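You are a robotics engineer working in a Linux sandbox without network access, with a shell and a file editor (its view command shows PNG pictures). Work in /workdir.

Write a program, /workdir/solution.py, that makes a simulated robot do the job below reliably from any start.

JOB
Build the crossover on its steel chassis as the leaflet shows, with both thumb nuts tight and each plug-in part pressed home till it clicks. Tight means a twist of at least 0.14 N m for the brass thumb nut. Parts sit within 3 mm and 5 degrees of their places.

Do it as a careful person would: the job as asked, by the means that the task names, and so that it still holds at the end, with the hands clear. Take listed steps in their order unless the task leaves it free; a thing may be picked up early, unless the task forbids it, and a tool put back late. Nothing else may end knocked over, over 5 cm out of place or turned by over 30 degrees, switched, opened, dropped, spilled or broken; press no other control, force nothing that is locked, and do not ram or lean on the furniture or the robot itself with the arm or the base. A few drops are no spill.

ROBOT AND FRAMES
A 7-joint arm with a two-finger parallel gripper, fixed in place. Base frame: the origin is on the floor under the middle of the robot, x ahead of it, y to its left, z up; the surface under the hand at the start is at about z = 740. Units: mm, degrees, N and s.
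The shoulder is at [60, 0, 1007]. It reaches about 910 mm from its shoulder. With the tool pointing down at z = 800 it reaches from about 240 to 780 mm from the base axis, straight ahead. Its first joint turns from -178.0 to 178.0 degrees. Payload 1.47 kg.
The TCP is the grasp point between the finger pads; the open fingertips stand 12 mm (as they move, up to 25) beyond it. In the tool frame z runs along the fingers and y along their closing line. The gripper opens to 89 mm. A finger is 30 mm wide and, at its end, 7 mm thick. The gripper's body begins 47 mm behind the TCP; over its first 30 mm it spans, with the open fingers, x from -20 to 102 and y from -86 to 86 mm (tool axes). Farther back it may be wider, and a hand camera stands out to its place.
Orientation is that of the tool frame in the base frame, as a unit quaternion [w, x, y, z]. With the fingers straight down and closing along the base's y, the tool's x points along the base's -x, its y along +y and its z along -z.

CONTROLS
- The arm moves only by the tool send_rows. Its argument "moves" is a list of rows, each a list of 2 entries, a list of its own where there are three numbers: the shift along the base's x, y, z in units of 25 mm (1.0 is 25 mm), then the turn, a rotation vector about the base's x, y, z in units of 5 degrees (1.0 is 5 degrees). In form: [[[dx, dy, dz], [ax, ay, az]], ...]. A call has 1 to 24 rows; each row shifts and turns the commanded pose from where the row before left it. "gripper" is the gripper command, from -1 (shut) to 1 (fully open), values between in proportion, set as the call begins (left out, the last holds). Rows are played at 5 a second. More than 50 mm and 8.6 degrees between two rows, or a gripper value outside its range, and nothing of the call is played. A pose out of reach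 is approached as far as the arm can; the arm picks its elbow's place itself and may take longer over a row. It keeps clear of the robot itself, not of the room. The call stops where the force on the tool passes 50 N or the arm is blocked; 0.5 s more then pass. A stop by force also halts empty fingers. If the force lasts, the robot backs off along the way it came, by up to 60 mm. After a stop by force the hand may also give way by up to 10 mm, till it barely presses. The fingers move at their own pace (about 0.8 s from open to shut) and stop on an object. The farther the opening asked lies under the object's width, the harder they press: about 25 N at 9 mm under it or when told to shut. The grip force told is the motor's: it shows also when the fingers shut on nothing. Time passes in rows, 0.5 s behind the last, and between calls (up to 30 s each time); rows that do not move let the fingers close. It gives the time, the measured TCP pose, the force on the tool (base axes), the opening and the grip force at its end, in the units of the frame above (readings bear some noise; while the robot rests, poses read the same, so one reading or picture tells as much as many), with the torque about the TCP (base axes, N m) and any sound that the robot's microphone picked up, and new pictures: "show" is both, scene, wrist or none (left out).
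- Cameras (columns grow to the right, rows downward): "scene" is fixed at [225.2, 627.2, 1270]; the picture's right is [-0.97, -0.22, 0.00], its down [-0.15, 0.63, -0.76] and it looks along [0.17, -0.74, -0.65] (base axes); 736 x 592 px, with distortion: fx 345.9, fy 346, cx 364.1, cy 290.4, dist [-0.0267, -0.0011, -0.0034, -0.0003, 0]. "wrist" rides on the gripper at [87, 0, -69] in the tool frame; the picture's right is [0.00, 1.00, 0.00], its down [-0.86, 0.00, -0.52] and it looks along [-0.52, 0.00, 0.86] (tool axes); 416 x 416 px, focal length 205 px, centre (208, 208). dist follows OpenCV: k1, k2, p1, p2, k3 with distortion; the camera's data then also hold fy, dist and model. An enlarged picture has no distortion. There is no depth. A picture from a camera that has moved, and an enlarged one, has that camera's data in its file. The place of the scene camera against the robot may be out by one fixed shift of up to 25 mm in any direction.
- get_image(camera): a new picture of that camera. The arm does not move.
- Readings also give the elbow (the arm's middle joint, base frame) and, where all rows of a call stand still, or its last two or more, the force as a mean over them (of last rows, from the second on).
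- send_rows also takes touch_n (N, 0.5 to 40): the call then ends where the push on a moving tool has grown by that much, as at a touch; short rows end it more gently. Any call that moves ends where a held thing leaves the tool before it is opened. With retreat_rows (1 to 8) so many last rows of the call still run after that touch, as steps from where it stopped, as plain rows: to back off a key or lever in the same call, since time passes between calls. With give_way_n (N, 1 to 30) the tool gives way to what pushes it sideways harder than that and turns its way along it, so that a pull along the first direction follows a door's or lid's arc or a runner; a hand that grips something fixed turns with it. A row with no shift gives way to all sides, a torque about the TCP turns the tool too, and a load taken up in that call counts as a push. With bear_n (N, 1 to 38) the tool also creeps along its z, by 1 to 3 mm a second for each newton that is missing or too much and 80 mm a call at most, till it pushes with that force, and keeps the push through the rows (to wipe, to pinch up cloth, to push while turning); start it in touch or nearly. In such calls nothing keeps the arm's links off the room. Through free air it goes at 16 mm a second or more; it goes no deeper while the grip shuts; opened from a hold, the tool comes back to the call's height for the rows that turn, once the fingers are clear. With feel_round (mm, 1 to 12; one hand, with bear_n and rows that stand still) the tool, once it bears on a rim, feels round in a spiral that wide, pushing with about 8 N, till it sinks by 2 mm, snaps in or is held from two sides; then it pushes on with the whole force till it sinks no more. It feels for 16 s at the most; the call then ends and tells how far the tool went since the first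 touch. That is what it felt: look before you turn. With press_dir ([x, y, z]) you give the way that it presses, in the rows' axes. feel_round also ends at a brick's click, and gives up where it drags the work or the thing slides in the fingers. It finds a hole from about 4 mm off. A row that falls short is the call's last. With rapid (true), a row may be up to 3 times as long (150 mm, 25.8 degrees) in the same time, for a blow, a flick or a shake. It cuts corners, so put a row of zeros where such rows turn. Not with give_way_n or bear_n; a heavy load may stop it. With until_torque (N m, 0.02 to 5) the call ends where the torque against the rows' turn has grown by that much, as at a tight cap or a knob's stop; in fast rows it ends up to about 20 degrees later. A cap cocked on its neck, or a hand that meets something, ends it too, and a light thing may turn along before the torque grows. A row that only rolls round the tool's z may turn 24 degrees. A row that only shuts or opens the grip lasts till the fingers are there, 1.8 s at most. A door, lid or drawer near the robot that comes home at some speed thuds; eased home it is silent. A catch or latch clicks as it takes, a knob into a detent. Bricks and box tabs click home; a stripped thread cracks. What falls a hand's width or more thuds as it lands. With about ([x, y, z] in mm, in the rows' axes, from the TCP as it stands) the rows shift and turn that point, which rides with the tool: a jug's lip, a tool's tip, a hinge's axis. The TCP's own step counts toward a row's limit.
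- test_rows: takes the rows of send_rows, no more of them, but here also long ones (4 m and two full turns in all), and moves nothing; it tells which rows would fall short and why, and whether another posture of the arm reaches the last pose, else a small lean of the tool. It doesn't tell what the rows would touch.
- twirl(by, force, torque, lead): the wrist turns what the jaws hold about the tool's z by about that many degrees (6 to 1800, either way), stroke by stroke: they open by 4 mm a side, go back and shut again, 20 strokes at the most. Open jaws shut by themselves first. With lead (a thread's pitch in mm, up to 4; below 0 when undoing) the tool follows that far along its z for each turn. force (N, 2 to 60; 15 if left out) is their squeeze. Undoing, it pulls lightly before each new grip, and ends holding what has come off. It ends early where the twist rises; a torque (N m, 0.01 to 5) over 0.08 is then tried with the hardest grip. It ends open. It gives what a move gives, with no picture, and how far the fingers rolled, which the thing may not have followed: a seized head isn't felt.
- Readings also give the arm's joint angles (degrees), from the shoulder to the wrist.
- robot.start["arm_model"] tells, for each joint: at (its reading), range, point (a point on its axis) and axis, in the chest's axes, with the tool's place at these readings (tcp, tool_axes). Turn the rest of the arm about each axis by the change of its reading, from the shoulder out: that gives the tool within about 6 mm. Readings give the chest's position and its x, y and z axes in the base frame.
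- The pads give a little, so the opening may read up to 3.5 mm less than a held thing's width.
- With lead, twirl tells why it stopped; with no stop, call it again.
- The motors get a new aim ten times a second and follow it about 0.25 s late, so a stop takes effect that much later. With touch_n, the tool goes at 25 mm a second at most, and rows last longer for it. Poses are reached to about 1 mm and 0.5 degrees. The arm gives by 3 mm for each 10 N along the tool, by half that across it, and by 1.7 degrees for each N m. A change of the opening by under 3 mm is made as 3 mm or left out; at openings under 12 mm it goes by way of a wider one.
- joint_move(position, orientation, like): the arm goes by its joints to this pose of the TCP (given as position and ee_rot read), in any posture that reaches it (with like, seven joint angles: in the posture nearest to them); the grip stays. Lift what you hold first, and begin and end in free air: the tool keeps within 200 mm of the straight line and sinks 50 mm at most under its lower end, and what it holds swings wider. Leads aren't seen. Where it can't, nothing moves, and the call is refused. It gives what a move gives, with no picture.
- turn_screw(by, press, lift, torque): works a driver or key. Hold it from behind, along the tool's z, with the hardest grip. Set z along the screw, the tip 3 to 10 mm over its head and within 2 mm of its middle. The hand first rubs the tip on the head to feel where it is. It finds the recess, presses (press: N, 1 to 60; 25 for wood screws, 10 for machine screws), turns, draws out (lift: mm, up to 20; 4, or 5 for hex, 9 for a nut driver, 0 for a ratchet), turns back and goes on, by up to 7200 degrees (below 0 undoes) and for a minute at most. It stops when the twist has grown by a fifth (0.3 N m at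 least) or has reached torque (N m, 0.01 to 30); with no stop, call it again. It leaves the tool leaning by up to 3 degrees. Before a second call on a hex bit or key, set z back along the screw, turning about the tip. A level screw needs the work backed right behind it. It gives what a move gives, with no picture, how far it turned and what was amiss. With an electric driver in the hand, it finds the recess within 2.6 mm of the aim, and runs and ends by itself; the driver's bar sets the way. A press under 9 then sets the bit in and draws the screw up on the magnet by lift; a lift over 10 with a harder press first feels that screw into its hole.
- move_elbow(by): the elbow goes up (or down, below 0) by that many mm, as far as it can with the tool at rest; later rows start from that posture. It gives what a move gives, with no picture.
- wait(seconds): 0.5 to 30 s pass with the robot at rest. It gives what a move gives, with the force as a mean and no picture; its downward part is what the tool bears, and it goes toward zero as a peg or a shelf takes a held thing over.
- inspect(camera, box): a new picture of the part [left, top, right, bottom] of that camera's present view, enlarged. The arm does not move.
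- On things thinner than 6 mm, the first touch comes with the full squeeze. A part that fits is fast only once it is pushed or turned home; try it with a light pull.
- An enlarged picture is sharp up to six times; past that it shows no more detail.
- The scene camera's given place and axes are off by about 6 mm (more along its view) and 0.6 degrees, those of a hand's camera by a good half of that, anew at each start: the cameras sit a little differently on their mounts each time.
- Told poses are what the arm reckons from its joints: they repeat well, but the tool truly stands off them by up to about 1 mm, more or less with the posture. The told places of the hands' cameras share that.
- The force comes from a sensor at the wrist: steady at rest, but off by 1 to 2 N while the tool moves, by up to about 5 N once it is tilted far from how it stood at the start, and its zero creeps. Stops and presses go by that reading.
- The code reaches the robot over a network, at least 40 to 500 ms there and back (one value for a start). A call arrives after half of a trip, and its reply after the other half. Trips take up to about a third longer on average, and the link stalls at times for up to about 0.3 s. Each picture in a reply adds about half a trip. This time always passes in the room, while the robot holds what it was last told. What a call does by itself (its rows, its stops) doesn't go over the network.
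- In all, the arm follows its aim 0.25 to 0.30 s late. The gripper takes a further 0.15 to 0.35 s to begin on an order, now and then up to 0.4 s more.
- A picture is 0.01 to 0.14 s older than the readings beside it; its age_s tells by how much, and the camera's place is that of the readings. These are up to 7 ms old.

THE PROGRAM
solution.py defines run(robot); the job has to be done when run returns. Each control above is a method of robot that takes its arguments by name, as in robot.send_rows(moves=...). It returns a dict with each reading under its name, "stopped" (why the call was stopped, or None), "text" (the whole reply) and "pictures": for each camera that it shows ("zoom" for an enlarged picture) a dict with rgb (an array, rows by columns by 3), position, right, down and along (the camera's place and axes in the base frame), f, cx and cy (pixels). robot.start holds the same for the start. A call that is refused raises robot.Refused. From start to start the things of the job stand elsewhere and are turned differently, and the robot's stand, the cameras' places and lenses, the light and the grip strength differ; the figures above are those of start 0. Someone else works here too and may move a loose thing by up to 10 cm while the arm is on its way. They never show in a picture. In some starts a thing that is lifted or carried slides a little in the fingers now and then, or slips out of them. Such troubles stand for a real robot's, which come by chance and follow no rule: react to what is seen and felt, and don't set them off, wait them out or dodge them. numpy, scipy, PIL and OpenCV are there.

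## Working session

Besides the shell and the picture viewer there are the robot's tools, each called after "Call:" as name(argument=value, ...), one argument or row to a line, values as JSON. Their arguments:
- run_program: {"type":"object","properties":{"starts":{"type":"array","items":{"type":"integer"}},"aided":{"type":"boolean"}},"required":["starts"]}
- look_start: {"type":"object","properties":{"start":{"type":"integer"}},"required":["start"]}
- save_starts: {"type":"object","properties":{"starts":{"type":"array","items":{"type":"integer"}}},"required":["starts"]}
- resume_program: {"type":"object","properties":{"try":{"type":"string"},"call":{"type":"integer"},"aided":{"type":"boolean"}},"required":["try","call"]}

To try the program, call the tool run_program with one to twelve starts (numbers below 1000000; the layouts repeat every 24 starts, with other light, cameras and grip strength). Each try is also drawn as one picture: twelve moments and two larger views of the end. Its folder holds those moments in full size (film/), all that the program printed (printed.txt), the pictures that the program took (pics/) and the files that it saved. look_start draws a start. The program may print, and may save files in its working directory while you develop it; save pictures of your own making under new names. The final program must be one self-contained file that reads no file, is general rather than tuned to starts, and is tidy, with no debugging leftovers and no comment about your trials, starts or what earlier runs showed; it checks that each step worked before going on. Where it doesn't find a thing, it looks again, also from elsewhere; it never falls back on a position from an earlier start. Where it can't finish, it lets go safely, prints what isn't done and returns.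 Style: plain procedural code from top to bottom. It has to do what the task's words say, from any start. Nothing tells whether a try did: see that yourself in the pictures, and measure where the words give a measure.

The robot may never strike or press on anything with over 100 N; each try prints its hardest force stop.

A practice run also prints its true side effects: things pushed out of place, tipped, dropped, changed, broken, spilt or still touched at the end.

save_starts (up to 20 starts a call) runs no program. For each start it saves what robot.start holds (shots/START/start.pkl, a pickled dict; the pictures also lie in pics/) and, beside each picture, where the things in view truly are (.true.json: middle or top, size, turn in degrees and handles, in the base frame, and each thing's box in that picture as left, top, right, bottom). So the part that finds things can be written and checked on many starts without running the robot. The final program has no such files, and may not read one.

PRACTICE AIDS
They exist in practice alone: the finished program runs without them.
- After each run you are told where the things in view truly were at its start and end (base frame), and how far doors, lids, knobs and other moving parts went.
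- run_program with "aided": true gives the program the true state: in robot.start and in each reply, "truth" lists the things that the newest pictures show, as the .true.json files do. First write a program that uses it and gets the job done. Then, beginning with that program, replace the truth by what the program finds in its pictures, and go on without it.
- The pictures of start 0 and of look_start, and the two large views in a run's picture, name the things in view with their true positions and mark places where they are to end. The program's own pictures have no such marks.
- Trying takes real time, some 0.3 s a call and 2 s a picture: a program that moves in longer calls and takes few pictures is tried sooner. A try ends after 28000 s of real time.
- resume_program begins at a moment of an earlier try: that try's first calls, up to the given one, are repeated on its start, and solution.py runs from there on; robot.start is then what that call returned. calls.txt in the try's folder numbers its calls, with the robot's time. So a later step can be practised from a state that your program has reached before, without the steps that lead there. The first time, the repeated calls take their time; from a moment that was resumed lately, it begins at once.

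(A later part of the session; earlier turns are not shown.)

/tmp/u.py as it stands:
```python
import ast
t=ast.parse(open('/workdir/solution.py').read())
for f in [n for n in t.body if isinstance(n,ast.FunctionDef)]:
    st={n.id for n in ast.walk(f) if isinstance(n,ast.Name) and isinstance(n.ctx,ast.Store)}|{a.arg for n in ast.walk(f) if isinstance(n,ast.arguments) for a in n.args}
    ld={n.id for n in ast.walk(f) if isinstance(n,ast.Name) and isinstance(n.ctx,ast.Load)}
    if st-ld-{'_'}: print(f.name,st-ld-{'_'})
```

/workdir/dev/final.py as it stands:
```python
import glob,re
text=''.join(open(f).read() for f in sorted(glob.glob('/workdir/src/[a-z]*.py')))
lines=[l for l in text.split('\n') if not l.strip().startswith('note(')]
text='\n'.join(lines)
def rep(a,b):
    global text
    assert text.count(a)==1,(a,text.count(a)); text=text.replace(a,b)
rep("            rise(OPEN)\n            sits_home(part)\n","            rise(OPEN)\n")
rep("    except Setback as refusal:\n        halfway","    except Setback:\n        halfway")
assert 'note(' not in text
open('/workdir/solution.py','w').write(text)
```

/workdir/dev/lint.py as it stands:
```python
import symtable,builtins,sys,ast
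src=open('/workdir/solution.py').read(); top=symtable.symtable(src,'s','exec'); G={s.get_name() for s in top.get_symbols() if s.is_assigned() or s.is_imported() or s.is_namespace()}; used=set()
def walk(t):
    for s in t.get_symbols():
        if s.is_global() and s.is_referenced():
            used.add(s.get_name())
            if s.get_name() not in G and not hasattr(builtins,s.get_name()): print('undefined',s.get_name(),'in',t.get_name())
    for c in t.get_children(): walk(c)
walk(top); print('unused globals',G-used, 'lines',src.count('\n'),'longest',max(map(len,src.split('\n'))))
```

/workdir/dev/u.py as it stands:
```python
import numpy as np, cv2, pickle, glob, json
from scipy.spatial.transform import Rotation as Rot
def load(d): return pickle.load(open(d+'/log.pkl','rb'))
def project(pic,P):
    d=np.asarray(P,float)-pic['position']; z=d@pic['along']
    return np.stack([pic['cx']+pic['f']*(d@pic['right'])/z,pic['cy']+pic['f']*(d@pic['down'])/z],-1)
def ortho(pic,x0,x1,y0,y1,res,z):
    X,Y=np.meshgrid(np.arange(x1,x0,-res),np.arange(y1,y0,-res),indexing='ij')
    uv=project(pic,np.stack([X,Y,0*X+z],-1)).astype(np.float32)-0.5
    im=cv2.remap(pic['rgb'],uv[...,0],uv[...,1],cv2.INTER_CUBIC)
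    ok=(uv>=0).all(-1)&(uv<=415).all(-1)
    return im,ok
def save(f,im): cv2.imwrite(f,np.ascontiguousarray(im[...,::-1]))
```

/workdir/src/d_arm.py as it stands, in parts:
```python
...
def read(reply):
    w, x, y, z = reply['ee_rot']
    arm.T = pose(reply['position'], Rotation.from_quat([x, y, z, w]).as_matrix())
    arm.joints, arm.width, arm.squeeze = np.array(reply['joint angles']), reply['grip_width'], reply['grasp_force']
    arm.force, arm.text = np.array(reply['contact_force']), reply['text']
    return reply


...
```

Call:
run_program(
  starts=[151,152,154,155,156,157,158,159],
)

```text
start 151: the program ran to its end; ended at 1510 s after 826 calls; force stops 0; side effects: xo nut2 on the floor; picture: runs/026_start151/film.png
truly, at the start (base frame, mm): crossover chassis middle [719.0, 186.0, 770.0], turned -89.0 degrees; nylon spacer middle [569.0, 602.0, 746.0], turned -103.0 degrees; nylon spacer middle [523.0, 467.0, 746.0], turned -70.0 degrees; nylon spacer middle [578.0, 283.0, 746.0], turned 118.0 degrees; nylon spacer middle [598.0, 364.0, 754.0], turned -91.0 degrees; circuit board middle [630.0, 501.0, 772.0], turned 20.0 degrees; large copper coil middle [745.0, -186.0, 760.0], turned -11.0 degrees; small copper coil middle [679.0, 20.0, 755.0], turned -1.0 degrees; brass thumb nut middle [793.0, -2.0, 750.0], turned 93.0 degrees; brass thumb nut middle [663.0, -229.0, 754.0], turned -10.0 degrees; can capacitor middle [741.0, -8.0, 761.0], turned -60.0 degrees; can capacitor middle [625.0, -137.0, 758.0], turned 13.0 degrees; film capacitor middle [669.0, -115.0, 757.0], turned 26.0 degrees; film capacitor middle [585.0, -38.0, 755.0], turned -33.0 degrees; ceramic resistor middle [546.0, -146.0, 754.0], turned 71.0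 degrees; ceramic resistor middle [681.0, -50.0, 754.0], turned 123.0 degrees
truly, at the end (base frame, mm): crossover chassis middle [645.0, 174.0, 770.0], turned -88.0 degrees; nylon spacer middle [581.0, 277.0, 757.0], turned 110.0 degrees; nylon spacer middle [701.0, 281.0, 757.0], turned -172.0 degrees; circuit board middle [645.0, 174.0, 775.0], turned -88.0 degrees; large copper coil middle [668.0, 245.0, 779.0], turned -107.0 degrees; small copper coil middle [626.0, 98.0, 777.0], turned 12.0 degrees; brass thumb nut middle [667.0, 245.0, 798.0], turned 142.0 degrees; can capacitor middle [741.0, -8.0, 761.0], turned -60.0 degrees; can capacitor middle [625.0, -137.0, 758.0], turned 13.0 degrees; film capacitor middle [669.0, -115.0, 757.0], turned 26.0 degrees; film capacitor middle [585.0, -38.0, 755.0], turned -33.0 degrees; ceramic resistor middle [546.0, -146.0, 754.0], turned 71.0 degrees; ceramic resistor middle [681.0, -50.0, 754.0], turned 123.0 degrees; terminal plug middle [536.0, -86.0, 754.0], turned -43.0 degrees; circuit board rest middle [665.0, 460.0, 750.0], turned -90.0 degrees; crossover leaflet middle [933.0, 127.0, 873.0], turned -91.0 degrees
practice topple [8.7 1.82 0.00]
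Setback: the nut has slipped out.
Setback: a move was cut short: stopped in row 4: the force on the tool changed by as much as was asked; the commanded pose now lies on the row's line, as far along as the tool got.
Setback: a swing was cut short: the held thing left the tool; the commanded pose is now the measured one.
Setback: no nut is to be seen.
Setback: no nut is to be seen.
Setback: no nut is to be seen.
Setback: no nut is to be seen.
Setback: no nut is to be seen.
Setback: the nut is no longer there.
Setback: the fingers did not close on the nut as they should.
Setback: the nut is no longer there.
Setback: the fingers did not close on the nut as they should.
Setback: that may not be the nut.
Not done: nut, blue can, black can, yellow capacitor, red capacitor, white resistor, grey resistor, terminal plug

start 152: the program ran to its end; ended at 2336 s after 1059 calls; force stops 0; side effects: none; picture: runs/026_start152/film.png
truly, at the start (base frame, mm): crossover chassis middle [737.0, 175.0, 770.0], turned -87.0 degrees; nylon spacer middle [541.0, 483.0, 746.0], turned 146.0 degrees; nylon spacer middle [582.0, 354.0, 746.0], turned 163.0 degrees; nylon spacer middle [612.0, 269.0, 746.0], turned -90.0 degrees; circuit board middle [668.0, 512.0, 772.0], turned -165.0 degrees; large copper coil middle [709.0, -22.0, 760.0], turned 12.0 degrees; small copper coil middle [762.0, -127.0, 757.0], turned -143.0 degrees; brass thumb nut middle [849.0, -215.0, 751.0], turned -94.0 degrees; brass thumb nut middle [550.0, -241.0, 746.0], turned -115.0 degrees; can capacitor middle [776.0, 27.0, 757.0], turned 52.0 degrees; can capacitor middle [656.0, -129.0, 758.0], turned 7.0 degrees; film capacitor middle [658.0, -90.0, 757.0], turned 153.0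 degrees; film capacitor middle [596.0, -146.0, 755.0], turned -92.0 degrees; ceramic resistor middle [717.0, -202.0, 754.0], turned -74.0 degrees; ceramic resistor middle [574.0, -46.0, 746.0], turned -73.0 degrees; terminal plug middle [612.0, -193.0, 756.0], turned 83.0 degrees
truly, at the end (base frame, mm): crossover chassis middle [659.0, 160.0, 770.0], turned -79.0 degrees; circuit board middle [659.0, 160.0, 775.0], turned -79.0 degrees; large copper coil middle [670.0, 234.0, 779.0], turned -67.0 degrees; small copper coil middle [653.0, 82.0, 777.0], turned -54.0 degrees; brass thumb nut middle [652.0, 82.0, 793.0], turned 144.0 degrees; brass thumb nut middle [670.0, 234.0, 798.0], turned 179.0 degrees; can capacitor middle [708.0, 139.0, 787.0], turned 88.0 degrees; can capacitor middle [713.0, 95.0, 783.0], turned -134.0 degrees; film capacitor middle [700.0, 184.0, 781.0], turned -79.0 degrees; film capacitor middle [620.0, 127.0, 779.0], turned 102.0 degrees; ceramic resistor middle [621.0, 225.0, 777.0], turned -78.0 degrees; ceramic resistor middle [592.0, 215.0, 777.0], turned -79.0 degrees; terminal plug middle [611.0, 170.0, 778.0], turned 101.0 degrees; component board middle [715.0, -110.0, 744.0], turned -90.0 degrees; circuit board rest middle [715.0, 460.0, 750.0], turned -90.0 degrees; crossover leaflet middle [982.0, 233.0, 873.0], turned -91.0 degrees
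Setback: a swing was cut short: the held thing left the tool; the commanded pose is now the measured one.
Setback: a move was cut short: stopped in row 2: the held thing left the tool; the commanded pose is now the measured one.
Setback: a move was cut short: stopped in row 1: the held thing left the tool; the commanded pose is now the measured one.
Setback: the board is no longer there.
Setback: a move was cut short: stopped in row 3: the held thing left the tool; the commanded pose is now the measured one.
practice topple [6.4 -5.2 0.00]
Setback: the nut has slipped out.
Setback: a swing was cut short: the held thing left the tool; the commanded pose is now the measured one.
The crossover is built.

start 154: the program ran to its end; ended at 2011 s after 896 calls; force stops 0; side effects: none; picture: runs/026_start154/film.png
truly, at the start (base frame, mm): crossover chassis middle [601.0, 74.0, 770.0], turned -4.0 degrees; circuit board middle [594.0, 346.0, 772.0], turned -66.0 degrees; large copper coil middle [765.0, -123.0, 760.0], turned -7.0 degrees; small copper coil middle [744.0, -211.0, 757.0], turned -88.0 degrees; brass thumb nut middle [769.0, -321.0, 754.0], turned 126.0 degrees; brass thumb nut middle [605.0, -342.0, 748.0], turned -77.0 degrees; can capacitor middle [664.0, -33.0, 753.0], turned -74.0 degrees; can capacitor middle [627.0, -152.0, 758.0], turned -91.0 degrees; film capacitor middle [525.0, -202.0, 749.0], turned 75.0 degrees; film capacitor middle [632.0, -296.0, 760.0], turned -88.0 degrees; ceramic resistor middle [666.0, -147.0, 754.0], turned -87.0 degrees; ceramic resistor middle [582.0, -190.0, 754.0], turned -52.0 degrees; terminal plug middle [563.0, -258.0, 756.0], turned -133.0 degrees
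truly, at the end (base frame, mm): crossover chassis middle [601.0, 74.0, 770.0], turned -4.0 degrees; circuit board middle [600.0, 75.0, 775.0], turned -4.0 degrees; large copper coil middle [532.0, 104.0, 779.0], turned -12.0 degrees; small copper coil middle [675.0, 47.0, 777.0], turned 86.0 degrees; brass thumb nut middle [533.0, 103.0, 798.0], turned 131.0 degrees; brass thumb nut middle [674.0, 47.0, 793.0], turned 162.0 degrees; can capacitor middle [633.0, 116.0, 787.0], turned -1.0 degrees; can capacitor middle [677.0, 109.0, 783.0], turned -46.0 degrees; film capacitor middle [587.0, 120.0, 781.0], turned -4.0 degrees; film capacitor middle [621.0, 28.0, 779.0], turned -4.0 degrees; ceramic resistor middle [527.0, 55.0, 777.0], turned -4.0 degrees; ceramic resistor middle [529.0, 24.0, 777.0], turned -4.0 degrees; terminal plug middle [577.0, 31.0, 778.0], turned -3.0 degrees; component board middle [669.0, -209.0, 744.0], turned -88.0 degrees; crossover leaflet middle [904.0, 164.0, 873.0], turned -90.0 degrees; circuit board rest middle [665.0, 360.0, 750.0], turned -90.0 degrees
practice topple [-8.7 -1.66 0.00]
Setback: the nut has slipped out.
practice slip low yellow capacitor
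practice slip low grey resistor
The crossover is built.

start 155: the program ran to its end; ended at 1875 s after 961 calls; force stops 0; side effects: none; picture: runs/026_start155/film.png
truly, at the start (base frame, mm): crossover chassis middle [685.0, 162.0, 770.0], turned -85.0 degrees; nylon spacer middle [648.0, 582.0, 754.0], turned -58.0 degrees; nylon spacer middle [533.0, 350.0, 746.0], turned -165.0 degrees; circuit board middle [554.0, 435.0, 770.0], turned 144.0 degrees; large copper coil middle [740.0, -35.0, 760.0], turned -90.0 degrees; small copper coil middle [790.0, -130.0, 756.0], turned 19.0 degrees; brass thumb nut middle [727.0, -243.0, 751.0], turned -175.0 degrees; brass thumb nut middle [671.0, -213.0, 754.0], turned -56.0 degrees; can capacitor middle [670.0, -30.0, 768.0], turned -90.0 degrees; can capacitor middle [527.0, -90.0, 750.0], turned -130.0 degrees; film capacitor middle [590.0, -152.0, 757.0], turned 6.0 degrees; film capacitor middle [535.0, -174.0, 752.0], turned 167.0 degrees; ceramic resistor middle [615.0, -197.0, 754.0], turned 166.0 degrees; ceramic resistor middle [660.0, -76.0, 754.0], turned 125.0 degrees; terminal plug middle [539.0, -40.0, 755.0], turned 41.0 degrees; circuit board rest middle [665.0, 460.0, 750.0], turned -90.0 degrees
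truly, at the end (base frame, mm): crossover chassis middle [655.0, 160.0, 770.0], turned -76.0 degrees; circuit board middle [655.0, 160.0, 775.0], turned -75.0 degrees; large copper coil middle [662.0, 234.0, 779.0], turned 180.0 degrees; small copper coil middle [653.0, 82.0, 777.0], turned 126.0 degrees; brass thumb nut middle [653.0, 82.0, 793.0], turned 165.0 degrees; brass thumb nut middle [662.0, 234.0, 798.0], turned -42.0 degrees; can capacitor middle [705.0, 142.0, 787.0], turned -76.0 degrees; can capacitor middle [713.0, 99.0, 783.0], turned -2.0 degrees; film capacitor middle [695.0, 187.0, 781.0], turned 105.0 degrees; film capacitor middle [618.0, 125.0, 779.0], turned 104.0 degrees; ceramic resistor middle [614.0, 224.0, 777.0], turned 104.0 degrees; ceramic resistor middle [585.0, 212.0, 777.0], turned 104.0 degrees; terminal plug middle [607.0, 168.0, 778.0], turned 105.0 degrees; component board middle [665.0, -110.0, 744.0], turned -90.0 degrees; circuit board rest middle [665.0, 460.0, 750.0], turned -90.0 degrees; crossover leaflet middle [948.0, 185.0, 873.0], turned -93.0 degrees
Setback: the fingers did not close on the spacer as they should.
Setback: the spacer is not where it was.
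Setback: a swing was cut short: the held thing left the tool; the commanded pose is now the measured one.
Setback: a swing was cut short: the held thing left the tool; the commanded pose is now the measured one.
Setback: the board does not go on.
Setback: a swing was cut short: the held thing left the tool; the commanded pose is now the measured one.
practice topple [-5.1 3.8 0.00]
Setback: the nut has slipped out.
practice slip low blue can
The crossover is built.

start 156: the program ran to its end; ended at 2036 s after 1039 calls; force stops 0; side effects: none; picture: runs/026_start156/film.png
truly, at the start (base frame, mm): crossover chassis middle [641.0, 72.0, 770.0], turned -85.0 degrees; nylon spacer middle [523.0, 397.0, 746.0], turned 69.0 degrees; nylon spacer middle [438.0, 416.0, 746.0], turned -61.0 degrees; nylon spacer middle [547.0, 293.0, 754.0], turned 129.0 degrees; nylon spacer middle [663.0, 246.0, 754.0], turned -123.0 degrees; circuit board middle [652.0, 373.0, 772.0], turned -15.0 degrees; large copper coil middle [756.0, -126.0, 760.0], turned -80.0 degrees; small copper coil middle [768.0, -243.0, 757.0], turned -48.0 degrees; brass thumb nut middle [774.0, -338.0, 750.0], turned 163.0 degrees; brass thumb nut middle [638.0, -328.0, 754.0], turned 129.0 degrees; can capacitor middle [680.0, -105.0, 761.0], turned -58.0 degrees; can capacitor middle [676.0, -170.0, 758.0], turned -3.0 degrees; film capacitor middle [524.0, -211.0, 753.0], turned -163.0 degrees; film capacitor middle [624.0, -260.0, 755.0], turned -60.0 degrees; ceramic resistor middle [590.0, -140.0, 757.0], turned -90.0 degrees; ceramic resistor middle [550.0, -139.0, 754.0], turned 87.0 degrees
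truly, at the end (base frame, mm): crossover chassis middle [640.0, 72.0, 770.0], turned -84.0 degrees; nylon spacer middle [591.0, -39.0, 757.0], turned -69.0 degrees; circuit board middle [640.0, 72.0, 775.0], turned -84.0 degrees; large copper coil middle [658.0, 144.0, 779.0], turned -165.0 degrees; small copper coil middle [626.0, -5.0, 777.0], turned 60.0 degrees; brass thumb nut middle [658.0, 144.0, 798.0], turned 70.0 degrees; brass thumb nut middle [626.0, -5.0, 793.0], turned -18.0 degrees; can capacitor middle [687.0, 47.0, 787.0], turned -124.0 degrees; can capacitor middle [688.0, 3.0, 783.0], turned -116.0 degrees; film capacitor middle [683.0, 93.0, 781.0], turned -84.0 degrees; film capacitor middle [598.0, 44.0, 779.0], turned 96.0 degrees; ceramic resistor middle [609.0, 142.0, 777.0], turned -84.0 degrees; ceramic resistor middle [578.0, 134.0, 777.0], turned -84.0 degrees; terminal plug middle [593.0, 88.0, 778.0], turned -84.0 degrees; circuit board rest middle [665.0, 360.0, 750.0], turned -90.0 degrees; crossover leaflet middle [921.0, 9.0, 873.0], turned -90.0 degrees
Setback: a swing was cut short: the held thing left the tool; the commanded pose is now the measured one.
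Setback: a move was cut short: stopped in row 2: the held thing left the tool; the commanded pose is now the measured one.
Setback: a move was cut short: stopped in row 3: the held thing left the tool; the commanded pose is now the measured one.
practice topple [-2.65 5.7 0.00]
Setback: the nut has slipped out.
Setback: a move was cut short: stopped in row 4: the force on the tool changed by as much as was asked; the commanded pose now lies on the row's line, as far along as the tool got.
Setback: a move was cut short: stopped in row 4: the held thing left the tool; the commanded pose is now the measured one.
practice slip low red capacitor
Setback: the grey resistor sits askew in the fingers.
The crossover is built.

start 157: the program ran to its end; ended at 1551 s after 837 calls; force stops 0; side effects: none; picture: runs/026_start157/film.png
truly, at the start (base frame, mm): crossover chassis middle [588.0, 121.0, 770.0], turned 172.0 degrees; nylon spacer middle [508.0, 441.0, 746.0], turned -100.0 degrees; nylon spacer middle [434.0, 400.0, 746.0], turned -66.0 degrees; nylon spacer middle [550.0, 243.0, 746.0], turned 19.0 degrees; nylon spacer middle [524.0, 325.0, 746.0], turned 174.0 degrees; circuit board middle [669.0, 444.0, 772.0], turned -10.0 degrees; large copper coil middle [740.0, -85.0, 760.0], turned -90.0 degrees; small copper coil middle [775.0, -179.0, 757.0], turned 14.0 degrees; brass thumb nut middle [795.0, -126.0, 748.0], turned 21.0 degrees; brass thumb nut middle [463.0, -291.0, 746.0], turned -85.0 degrees; can capacitor middle [693.0, 5.0, 753.0], turned -124.0 degrees; can capacitor middle [690.0, -110.0, 758.0], turned -29.0 degrees; film capacitor middle [527.0, -109.0, 749.0], turned -78.0 degrees; film capacitor middle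 [653.0, -235.0, 755.0], turned -108.0 degrees; ceramic resistor middle [665.0, -177.0, 754.0], turned 70.0 degrees; ceramic resistor middle [574.0, -137.0, 754.0], turned 158.0 degrees
truly, at the end (base frame, mm): crossover chassis middle [585.0, 121.0, 770.0], turned 172.0 degrees; circuit board middle [585.0, 121.0, 775.0], turned 172.0 degrees; large copper coil middle [650.0, 86.0, 779.0], turned 52.0 degrees; small copper coil middle [515.0, 152.0, 777.0], turned 20.0 degrees; brass thumb nut middle [651.0, 86.0, 798.0], turned 8.0 degrees; brass thumb nut middle [514.0, 153.0, 793.0], turned 173.0 degrees; can capacitor middle [549.0, 82.0, 787.0], turned 177.0 degrees; can capacitor middle [506.0, 92.0, 783.0], turned -100.0 degrees; film capacitor middle [594.0, 75.0, 781.0], turned -8.0 degrees; film capacitor middle [568.0, 169.0, 779.0], turned 172.0 degrees; ceramic resistor middle [660.0, 135.0, 777.0], turned 171.0 degrees; ceramic resistor middle [660.0, 166.0, 777.0], turned -9.0 degrees; terminal plug middle [611.0, 163.0, 778.0], turned -8.0 degrees; circuit board rest middle [665.0, 410.0, 750.0], turned -90.0 degrees; crossover leaflet middle [951.0, 70.0, 873.0], turned -91.0 degrees; component board middle [665.0, -160.0, 744.0], turned -90.0 degrees
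practice topple [6.8 0.07 0.00]
Setback: the nut has slipped out.
practice slip low black can
practice slip low red capacitor
The crossover is built.

start 158: the program ran to its end; ended at 1731 s after 887 calls; force stops 0; side effects: none; picture: runs/026_start158/film.png
truly, at the start (base frame, mm): crossover chassis middle [665.0, 120.0, 770.0], turned -90.0 degrees; nylon spacer middle [464.0, 396.0, 746.0], turned -64.0 degrees; nylon spacer middle [625.0, 286.0, 754.0], turned -81.0 degrees; nylon spacer middle [547.0, 220.0, 746.0], turned 102.0 degrees; circuit board middle [671.0, 411.0, 772.0], turned 143.0 degrees; large copper coil middle [772.0, -48.0, 760.0], turned 166.0 degrees; small copper coil middle [767.0, -213.0, 757.0], turned -152.0 degrees; brass thumb nut middle [775.0, -268.0, 754.0], turned 34.0 degrees; brass thumb nut middle [708.0, -287.0, 750.0], turned -17.0 degrees; can capacitor middle [758.0, -140.0, 761.0], turned 18.0 degrees; can capacitor middle [645.0, -140.0, 758.0], turned 7.0 degrees; film capacitor middle [660.0, -195.0, 762.0], turned -90.0 degrees; film capacitor middle [567.0, -209.0, 755.0], turned 120.0 degrees; ceramic resistor middle [562.0, -147.0, 754.0], turned -89.0 degrees; ceramic resistor middle [610.0, -230.0, 754.0], turned -70.0 degrees; terminal plug middle [522.0, -213.0, 748.0], turned -21.0 degrees
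truly, at the end (base frame, mm): crossover chassis middle [641.0, 119.0, 770.0], turned -100.0 degrees; circuit board middle [641.0, 119.0, 775.0], turned -100.0 degrees; large copper coil middle [677.0, 184.0, 779.0], turned 69.0 degrees; small copper coil middle [607.0, 49.0, 777.0], turned -73.0 degrees; brass thumb nut middle [606.0, 48.0, 793.0], turned 13.0 degrees; brass thumb nut middle [677.0, 183.0, 798.0], turned -19.0 degrees; can capacitor middle [679.0, 82.0, 787.0], turned -118.0 degrees; can capacitor middle [667.0, 39.0, 783.0], turned -25.0 degrees; film capacitor middle [688.0, 127.0, 781.0], turned 80.0 degrees; film capacitor middle [592.0, 103.0, 779.0], turned -100.0 degrees; ceramic resistor middle [629.0, 194.0, 777.0], turned 80.0 degrees; ceramic resistor middle [598.0, 196.0, 777.0], turned 80.0 degrees; terminal plug middle [600.0, 147.0, 778.0], turned 80.0 degrees; circuit board rest middle [682.0, 407.0, 750.0], turned -90.0 degrees; crossover leaflet middle [940.0, 119.0, 873.0], turned -87.0 degrees; component board middle [665.0, -160.0, 744.0], turned -90.0 degrees
Setback: a move was cut short: stopped in row 3: the held thing left the tool; the commanded pose is now the measured one.
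Setback: a move was cut short: stopped in row 1: the held thing left the tool; the commanded pose is now the measured one.
practice topple [-7.2 4.9 0.00]
Setback: the nut has slipped out.
practice slip low black can
Setback: the yellow capacitor is not where it was.
The crossover is built.

start 159: the program ran to its end; ended at 1833 s after 993 calls; force stops 0; side effects: none; picture: runs/026_start159/film.png
truly, at the start (base frame, mm): crossover chassis middle [721.0, 185.0, 770.0], turned -87.0 degrees; nylon spacer middle [482.0, 528.0, 746.0], turned -58.0 degrees; nylon spacer middle [507.0, 457.0, 746.0], turned 24.0 degrees; nylon spacer middle [574.0, 358.0, 746.0], turned 87.0 degrees; nylon spacer middle [590.0, 269.0, 746.0], turned -6.0 degrees; circuit board middle [695.0, 489.0, 772.0], turned -173.0 degrees; large copper coil middle [816.0, -6.0, 760.0], turned 148.0 degrees; small copper coil middle [775.0, -113.0, 757.0], turned 154.0 degrees; brass thumb nut middle [834.0, -177.0, 754.0], turned 129.0 degrees; brass thumb nut middle [646.0, -247.0, 746.0], turned 105.0 degrees; can capacitor middle [711.0, 4.0, 761.0], turned 56.0 degrees; can capacitor middle [735.0, -52.0, 758.0], turned 23.0 degrees; film capacitor middle [638.0, -192.0, 757.0], turned 88.0 degrees; film capacitor middle [671.0, -113.0, 755.0], turned 49.0 degrees; ceramic resistor middle [640.0, -40.0, 757.0], turned -90.0 degrees; ceramic resistor middle [599.0, -93.0, 754.0], turned 13.0 degrees
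truly, at the end (base frame, mm): crossover chassis middle [620.0, 164.0, 770.0], turned -81.0 degrees; circuit board middle [619.0, 165.0, 775.0], turned -81.0 degrees; large copper coil middle [633.0, 237.0, 779.0], turned 71.0 degrees; small copper coil middle [609.0, 87.0, 777.0], turned -99.0 degrees; brass thumb nut middle [609.0, 87.0, 793.0], turned 109.0 degrees; brass thumb nut middle [634.0, 237.0, 798.0], turned 9.0 degrees; can capacitor middle [667.0, 142.0, 787.0], turned 44.0 degrees; can capacitor middle [669.0, 97.0, 783.0], turned -139.0 degrees; film capacitor middle [661.0, 187.0, 781.0], turned 99.0 degrees; film capacitor middle [578.0, 134.0, 779.0], turned 98.0 degrees; ceramic resistor middle [584.0, 232.0, 777.0], turned -81.0 degrees; ceramic resistor middle [554.0, 224.0, 777.0], turned -82.0 degrees; terminal plug middle [571.0, 178.0, 778.0], turned 99.0 degrees; circuit board rest middle [715.0, 460.0, 750.0], turned -90.0 degrees; component board middle [715.0, -110.0, 744.0], turned -90.0 degrees; crossover leaflet middle [999.0, 208.0, 873.0], turned -90.0 degrees
Setback: a move was cut short: stopped in row 3: the held thing left the tool; the commanded pose is now the measured one.
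practice topple [5.3 8.9 0.00]
Setback: the nut has slipped out.
practice slip high blue can
Setback: a move was cut short: stopped in row 3: the force on the tool changed by as much as was asked; the commanded pose now lies on the row's line, as far along as the tool got.
practice slip high yellow capacitor
Setback: the yellow capacitor has slipped out.
practice slip low grey resistor
practice slip high terminal plug
Setback: the terminal plug has slipped out.
The crossover is built.
```

```bash
cd /workdir; grep -n 'held thing left' runs/026_start151/trace.txt | head; n=$(grep -n 'swing was cut short' runs/026_start151/trace.txt | head -1 | cut -d: -f1); sed -n "$((n-42)),$((n+14))p" runs/026_start151/trace.txt | cut -c1-210
```

```text
508:527 829.5 joint_move {} p[529.8, 200.0, 868.6] f[1.3, -0.3, 0.4] m[0.03, 0.14, 0.03] w0.0 j[20, 8, 2, 130, 5, 30, -7] ['stopped: the held thing left the tool; the commanded pose is now the measured one']
509:* 527 SETBACK a swing was cut short: the held thing left the tool; the commanded pose is now the measured one
* 483 grip nut 0.00 [-0.15 -0.28 0.53]
484 763.8 send_rows {'moves': 2} p[432.2, 296.4, 783.9] f[0.0, -0.2, -0.2] m[0.02, -0.01, 0.01] w21.6 j[36, 18, 2, 127, -1, 35, -1] 
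485 765.3 send_rows {'moves': 4} p[432.4, 296.4, 849.8] f[0.1, -0.4, -0.7] m[0.06, 0.01, 0.01] w21.6 j[36, 10, 3, 125, -1, 45, -1] 
486 767.2 joint_move {} p[667.7, 244.3, 855.0] f[0.3, -0.2, -0.3] m[0.02, 0.03, 0.0] w21.6 j[22, 43, 0, 74, 0, 63, -5] 
488 768.7 send_rows {'moves': 3, 'touch_n': 8} p[667.4, 244.6, 842.0] f[0.1, -0.4, -0.4] m[0.05, 0.01, 0.0] w21.6 j[22, 44, 0, 75, 0, 62, -5] 
* 489 hold nut 0.65 [-0.18 -0.02 -0.10] [-0.00 -0.04 -0.00] pic[114]
* 490 plate board 0.63 [0.11 -0.27 1.06] pic[115, 116]
491 771.2 send_rows {'moves': 4, 'touch_n': 8} p[668.7, 245.7, 838.1] f[-0.3, -0.3, 0.4] m[0.02, -0.07, 0.01] w21.6 j[22, 44, -1, 74, 0, 62, -5] ["stopped in row 4: the force on the tool changed by as much as w
* 491 SETBACK a move was cut short: stopped in row 4: the force on the tool changed by as much as was asked; the commanded pose now lies on the row's line, as far along as the tool got
492 772.1 send_rows {'moves': 1, 'gripper': -1.0} p[668.6, 245.8, 838.1] f[-0.2, -0.4, 0.4] m[0.03, -0.09, 0.01] w21.6 j[22, 44, -1, 74, 0, 62, -5] ['mean force: [-0.02, -0.38, 0.34]']
493 773.1 send_rows {'moves': 1} p[668.6, 245.8, 848.7] f[0.2, -0.3, -0.6] m[0.02, 0.03, 0.0] w21.6 j[22, 44, 0, 73, 0, 63, -5] 
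494 775.0 joint_move {} p[431.6, 295.9, 849.9] f[0.1, -0.3, -0.6] m[0.04, 0.0, 0.01] w21.6 j[38, 10, 1, 125, 0, 45, -6] 
495 778.2 send_rows {'moves': 12, 'touch_n': 8} p[431.6, 296.0, 793.1] f[0.4, 0.1, -0.2] m[-0.02, 0.05, 0.01] w21.6 j[37, 17, 1, 127, -1, 36, -6] 
496 780.9 send_rows {'moves': 10, 'touch_n': 3} p[432.1, 296.2, 769.5] f[0.2, -0.2, -0.4] m[0.02, 0.02, 0.01] w21.6 j[37, 20, 1, 128, -1, 32, -6] 
* 496 put nut [432.3 296.3 746.7] 0.20
497 782.2 send_rows {'moves': 1, 'gripper': -0.2} p[431.6, 295.9, 769.4] f[0.5, -0.2, -0.2] m[0.02, 0.07, 0.01] w35.5 j[37, 20, 1, 128, -1, 32, -6] ['mean force: [0.42, -0.3, -0.09]']
498 783.8 send_rows {'moves': 4} p[432.1, 296.1, 843.5] f[0.6, -0.1, 0.2] m[0.0, 0.08, 0.02] w35.5 j[37, 11, 2, 126, -1, 44, -6] 
499 785.5 send_rows {'moves': 1, 'gripper': 1.0} p[431.8, 295.9, 843.2] f[0.4, -0.1, 0.0] m[0.0, 0.05, 0.01] w88.8 j[37, 11, 2, 126, -1, 44, -6] ['mean force: [0.38, -0.09, -0.09]']
500 787.8 joint_move {} p[609.8, 179.7, 907.2] f[0.1, 0.1, 0.2] m[-0.03, 0.02, 0.01] w88.8 j[18, 24, 1, 96, 0, 61, -7] 
502 789.8 joint_move {} p[580.1, 128.9, 887.2] f[0.5, 0.5, -0.2] m[-0.07, 0.05, -0.01] w88.8 j[16, 10, -1, 123, -11, 34, 32] 
* 503 sight board 0.43 0.42 0.16 [644.4 173.8 766.7] [-0.94 0.20 0.14] -87.7 [0.00 0.00 1.00] pic[117, 118]
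504 798.9 send_rows {'moves': 3} p[560.2, 174.0, 1009.5] f[0.1, 0.3, -0.1] m[-0.05, 0.01, 0.0] w88.8 j[19, -2, 3, 118, -9, 47, 27] 
506 800.6 send_rows {'moves': 4} p[560.5, 314.5, 1008.7] f[0.4, 0.4, -0.1] m[-0.07, 0.04, -0.02] w88.8 j[27, 11, 10, 102, -16, 53, 44] 
508 804.1 joint_move {} p[639.4, 304.1, 878.6] f[-0.2, -0.8, -0.1] m[0.09, -0.02, 0.0] w88.8 j[28, 42, 0, 72, 0, 66, 36] 
510 805.8 joint_move {} p[596.9, 218.5, 879.3] f[0.4, -0.9, 0.1] m[0.1, 0.05, 0.0] w88.8 j[22, 26, 0, 98, 0, 57, 41] 
* 511 examine nut 0.46 [679.2 246.5 799.4] [0.32 0.01 0.95] 0.52 pic[119, 120]
512 808.0 send_rows {'moves': 1} p[587.4, 219.8, 862.3] f[0.1, -0.2, -0.2] m[0.04, 0.05, 0.01] w88.8 j[23, 26, -1, 101, 0, 54, 46] 
514 809.7 joint_move {} p[635.9, 307.6, 862.5] f[0.1, -0.2, 0.1] m[0.0, 0.02, 0.01] w88.8 j[28, 42, 0, 74, 0, 64, 52] 
* 515 seat nut 0.09 0.32 [0.13 0.02 -0.68] 0.53 pic[121, 122]
516 811.2 send_rows {'moves': 1} p[648.5, 334.5, 880.1] f[0.0, -0.2, -0.3] m[0.02, 0.01, 0.01] w88.8 j[30, 48, 0, 62, 0, 71, 58] 
518 813.7 joint_move {} p[613.7, 248.8, 879.6] f[0.1, -0.1, 0.0] m[0.0, 0.0, 0.0] w88.8 j[25, 31, -1, 89, 0, 60, 65] 
* 519 examine nut 0.36 [679.2 247.7 797.5] [0.31 -0.02 0.95] 0.41 pic[123, 124]
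* 519 plan nut [0.31 -0.02 0.95] 14.1 False 17.2 -11.3 4.5
520 817.3 send_rows {'moves': 1, 'gripper': -0.29} p[613.8, 248.6, 879.6] f[0.4, 0.0, 0.0] m[-0.01, 0.04, 0.0] w31.7 j[25, 31, -1, 89, 0, 60, 65] ['mean force: [0.19, -0.02, -0.11]']
521 819.4 joint_move {} p[688.3, 244.2, 864.3] f[0.1, -0.5, 0.2] m[0.07, 0.0, 0.0] w31.7 j[20, 47, 0, 66, 5, 67, 8] 
* 522 hover nut 0.58 [-1.37 -1.47 0.00] pic[125]
523 823.6 send_rows {'moves': 12, 'touch_n': 4} p[686.4, 245.1, 819.9] f[0.2, -0.6, 0.3] m[0.06, 0.03, 0.0] w31.7 j[20, 49, 0, 69, 4, 61, 8] 
524 825.2 send_rows {'moves': 1, 'gripper': -1.0} p[686.5, 246.1, 820.4] f[0.5, 0.2, 0.9] m[0.01, 0.05, 0.01] w21.6 j[20, 49, 0, 69, 4, 61, 8] ['mean force: [0.38, -0.11, 0.47]']
* 524 grip nut 0.00 [-0.08 -0.90 0.17]
525 826.3 send_rows {'moves': 2} p[686.5, 245.3, 835.2] f[0.3, -0.2, -0.1] m[0.01, 0.05, 0.01] w21.6 j[20, 48, 0, 69, 4, 63, 8] 
526 827.3 send_rows {'moves': 1} p[685.7, 245.6, 849.4] f[0.1, -0.4, -0.6] m[0.03, 0.03, 0.01] w21.6 j[20, 47, 0, 68, 4, 64, 8] 
527 829.5 joint_move {} p[529.8, 200.0, 868.6] f[1.3, -0.3, 0.4] m[0.03, 0.14, 0.03] w0.0 j[20, 8, 2, 130, 5, 30, -7] ['stopped: the held thing left the tool; the commanded pose is now the measured one']
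* 527 SETBACK a swing was cut short: the held thing left the tool; the commanded pose is now the measured one
528 830.4 send_rows {'moves': 1, 'gripper': -1.0} p[531.0, 200.6, 868.6] f[0.6, 0.2, -0.4] m[-0.04, 0.08, 0.01] w0.0 j[20, 8, 2, 129, 5, 30, -7] ['mean force: [0.56, 0.16, -0.08]', 'heard: thud, thud']
529 831.7 send_rows {'moves': 1, 'gripper': -0.77} p[531.0, 200.6, 868.6] f[0.5, 0.2, -0.1] m[-0.04, 0.07, 0.0] w10.1 j[20, 8, 2, 129, 5, 30, -7] ['mean force: [0.59, 0.16, -0.05]']
530 832.8 send_rows {'moves': 2} p[530.7, 200.9, 908.4] f[0.2, 0.2, 0.0] m[-0.04, 0.03, 0.0] w10.1 j[20, 4, 2, 127, 5, 37, -6] 
531 834.7 send_rows {'moves': 1, 'gripper': 1.0} p[530.3, 200.9, 908.9] f[0.4, 0.3, 0.2] m[-0.06, 0.06, 0.0] w88.8 j[20, 4, 2, 127, 5, 37, -6] ['mean force: [0.53, 0.19, 0.15]']
532 836.2 joint_move {} p[487.5, 130.0, 1010.6] f[0.4, 0.0, 0.0] m[-0.02, 0.06, 0.01] w88.8 j[17, -9, 0, 121, -2, 64, 18] 
534 838.0 send_rows {'moves': 4} p[488.1, 271.4, 1009.5] f[0.3, 0.2, 0.0] m[-0.01, 0.05, 0.01] w88.8 j[24, 3, 10, 108, -3, 66, 35] 
536 845.0 send_rows {'moves': 3} p[560.1, 174.8, 1009.4] f[0.1, 0.2, -0.3] m[-0.05, -0.01, 0.0] w88.8 j[18, -2, 4, 118, -8, 47, 26] 
538 846.8 send_rows {'moves': 4} p[560.4, 314.9, 1009.8] f[0.4, 0.6, 0.1] m[-0.1, 0.05, -0.03] w88.8 j[26, 11, 10, 101, -16, 54, 44] 
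540 851.6 joint_move {} p[643.2, 274.6, 878.4] f[0.3, -0.2, 0.1] m[0.0, 0.05, 0.0] w88.8 j[25, 39, 0, 76, 0, 65, 36] 
542 853.2 joint_move {} p[601.6, 189.4, 878.4] f[0.5, -0.2, 0.1] m[0.0, 0.07, 0.01] w88.8 j[19, 25, 0, 99, 0, 56, 42] 
* 543 examine nut 0.13 [690.7 202.1 778.7] [-0.19 -0.90 -0.40] 0.24 pic[126, 127]
544 856.8 send_rows {'moves': 2} p[608.1, 158.2, 877.2] f[0.2, 0.1, 0.0] m[-0.02, 0.03, 0.01] w88.8 j[17, 24, -2, 100, 1, 56, 46] 
546 858.5 joint_move {} p[655.5, 249.5, 877.2] f[0.1, -0.2, -0.4] m[0.02, 0.02, 0.01] w88.8 j[23, 39, 0, 76, 0, 65, 53] 
* 547 examine nut 0.16 [699.5 188.0 802.5] [1.00 0.07 0.03] 0.27 pic[128, 129]
```

View /workdir/runs/026_start151/film.png

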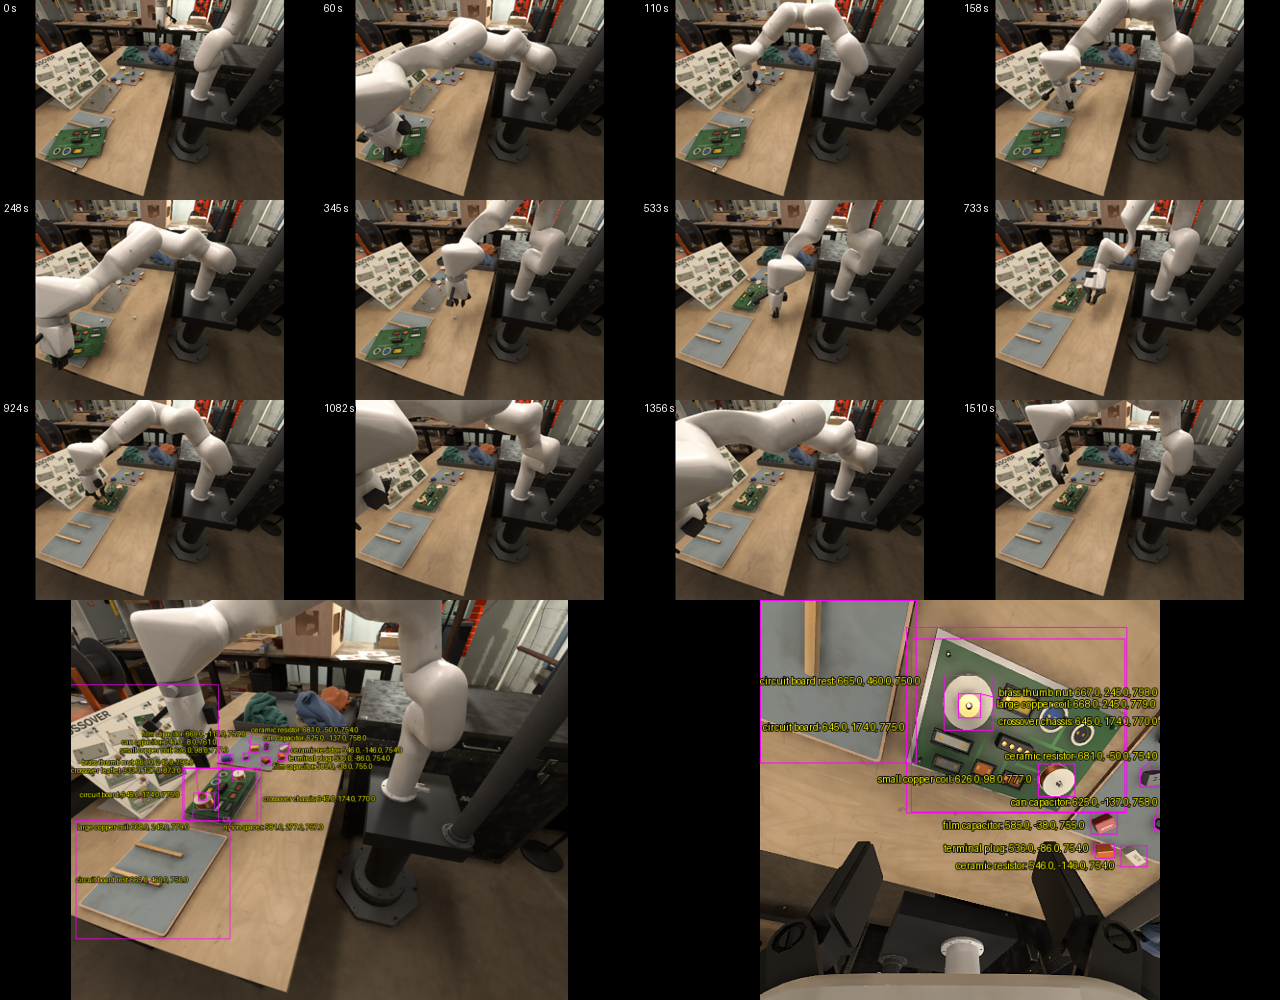

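```bash
cd /workdir && cat > /tmp/s.py <<'E'
import glob,re,numpy as np
rows=[]
for f in sorted(glob.glob('runs/0[12]*/trace.txt')):
    L=open(f).read().split('\n'); kind=None; prev=None; tg=None
    for i,l in enumerate(L):
        m=re.match(r'\* \d+ grip (.*?) -?\d',l)
        if m: kind=m.group(1); tg=prev and prev[0]
        m=re.match(r'(\d+) ([\d.]+) (\w+) .*?p\[([^\]]*)\]',l)
        if not m: continue
        t=float(m.group(2)); p=np.array(eval(m.group(4)))
        if 'held thing left' in l and not any('INJECT' in x for x in L[max(0,i-6):i]):
            found=None
            for x in L[i:i+400]:
                g=re.match(r'\* \d+ (examine|sight) '+kind+r' ([\d.]+) .*?\[([^\]]*)\]',x)
                if g and float(g.group(2))>0.3: found=np.array([float(a) for a in g.group(3).split()]); break
            horiz=np.linalg.norm((p-prev[1])[:2])
            rows.append((horiz>15,kind,f[5:17],round(t-tg,1),round(p[2]-740),round(horiz),None if found is None else round(np.linalg.norm((found-p)[:2]))))
        prev=(t,p)
for sw in (False,True):
    print('swing' if sw else 'lift',sum(r[0]==sw for r in rows))
    for k in sorted({r[1] for r in rows}):
        print('  ',k,[(r[4],r[6]) for r in rows if r[0]==sw and r[1]==k])
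print(sorted(r[3] for r in rows))
E
python3 /tmp/s.py
```

```text
lift 57
   blue can [(112, 1), (112, 49), (112, 1)]
   board [(123, 5), (126, 8), (65, 18), (122, 9), (100, 1), (50, 1), (50, 1), (48, 4)]
   grey resistor [(49, 12)]
   large coil [(111, 3), (109, 3), (109, 3), (70, 1), (110, 2)]
   nut [(108, 5), (109, 7), (44, 15), (53, 10), (109, 27), (110, 67), (110, 34), (115, 29), (110, 7), (53, 3), (104, 1), (110, 1), (111, 2), (110, 36), (115, 27), (109, 16), (91, 3), (108, 5), (49, 3)]
   red capacitor [(115, 11), (108, 4)]
   small coil [(113, 8), (59, 3), (110, 3), (118, 7), (110, 2), (108, 1)]
   spacer [(106, 0), (109, 1), (108, 2), (72, 7), (109, 7), (86, 163), (37, 8), (52, 388), (35, 22), (55, 12), (110, 14)]
   terminal plug [(114, 2)]
   yellow capacitor [(115, 1)]
swing 34
   blue can [(120, 110)]
   board []
   grey resistor []
   large coil []
   nut [(117, 37), (113, 77), (110, 49), (117, 67), (129, 137), (114, 11)]
   red capacitor [(115, 27)]
   small coil [(112, 8), (111, 47), (125, 74)]
   spacer [(110, 84), (111, 51), (108, 258), (107, 5), (109, 61), (117, 218), (113, 70), (113, 15), (109, 10), (108, 13), (108, 25), (109, 15), (108, 62), (109, 28), (109, 21), (116, 327), (109, 43), (107, 1), (111, 28), (108, 12)]
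   terminal plug [(118, 35), (116, 40), (118, 76)]
   yellow capacitor []
[1.4, 1.5, 1.7, 1.8, 1.9, 1.9, 1.9, 2.2, 2.3, 2.3, 2.4, 2.4, 2.4, 2.5, 2.5, 2.5, 2.6, 2.6, 2.6, 2.6, 2.6, 2.6, 2.7, 2.7, 2.7, 2.7, 2.7, 2.7, 2.7, 2.8, 2.8, 2.8, 2.8, 2.8, 2.9, 2.9, 3.0, 3.0, 3.0, 3.0, 3.1, 3.4, 3.4, 3.4, 3.5, 3.5, 3.5, 3.6, 3.6, 3.6, 3.8, 3.9, 3.9, 4.3, 4.3, 4.4, 4.5, 4.5, 4.5, 4.6, 4.6, 4.6, 4.7, 4.9, 4.9, 5.0, 5.1, 5.2, 5.4, 5.4, 5.5, 5.5, 5.5, 5.6, 5.6, 5.7, 5.9, 5.9, 6.1, 6.6, 6.6, 6.6, 6.7, 7.4, 7.5, 8.4, 8.5, 8.8, 12.8, 20.4, 40.8]
```

```bash
cd /workdir && python3 dev/final.py && python3 dev/lint.py && python3 /tmp/u.py; grep -n -i -E 'note|open\(|pickle|truth|practice|inject|imwrite' solution.py; cp solution.py dev/final_v2.py; md5sum solution.py
```

```text
unused globals {'run'} lines 1979 longest 142
745:    """Strikes a part off what is known, and notes where to look for it."""
6be47157be1b7370846ec427208033cc  solution.py
```

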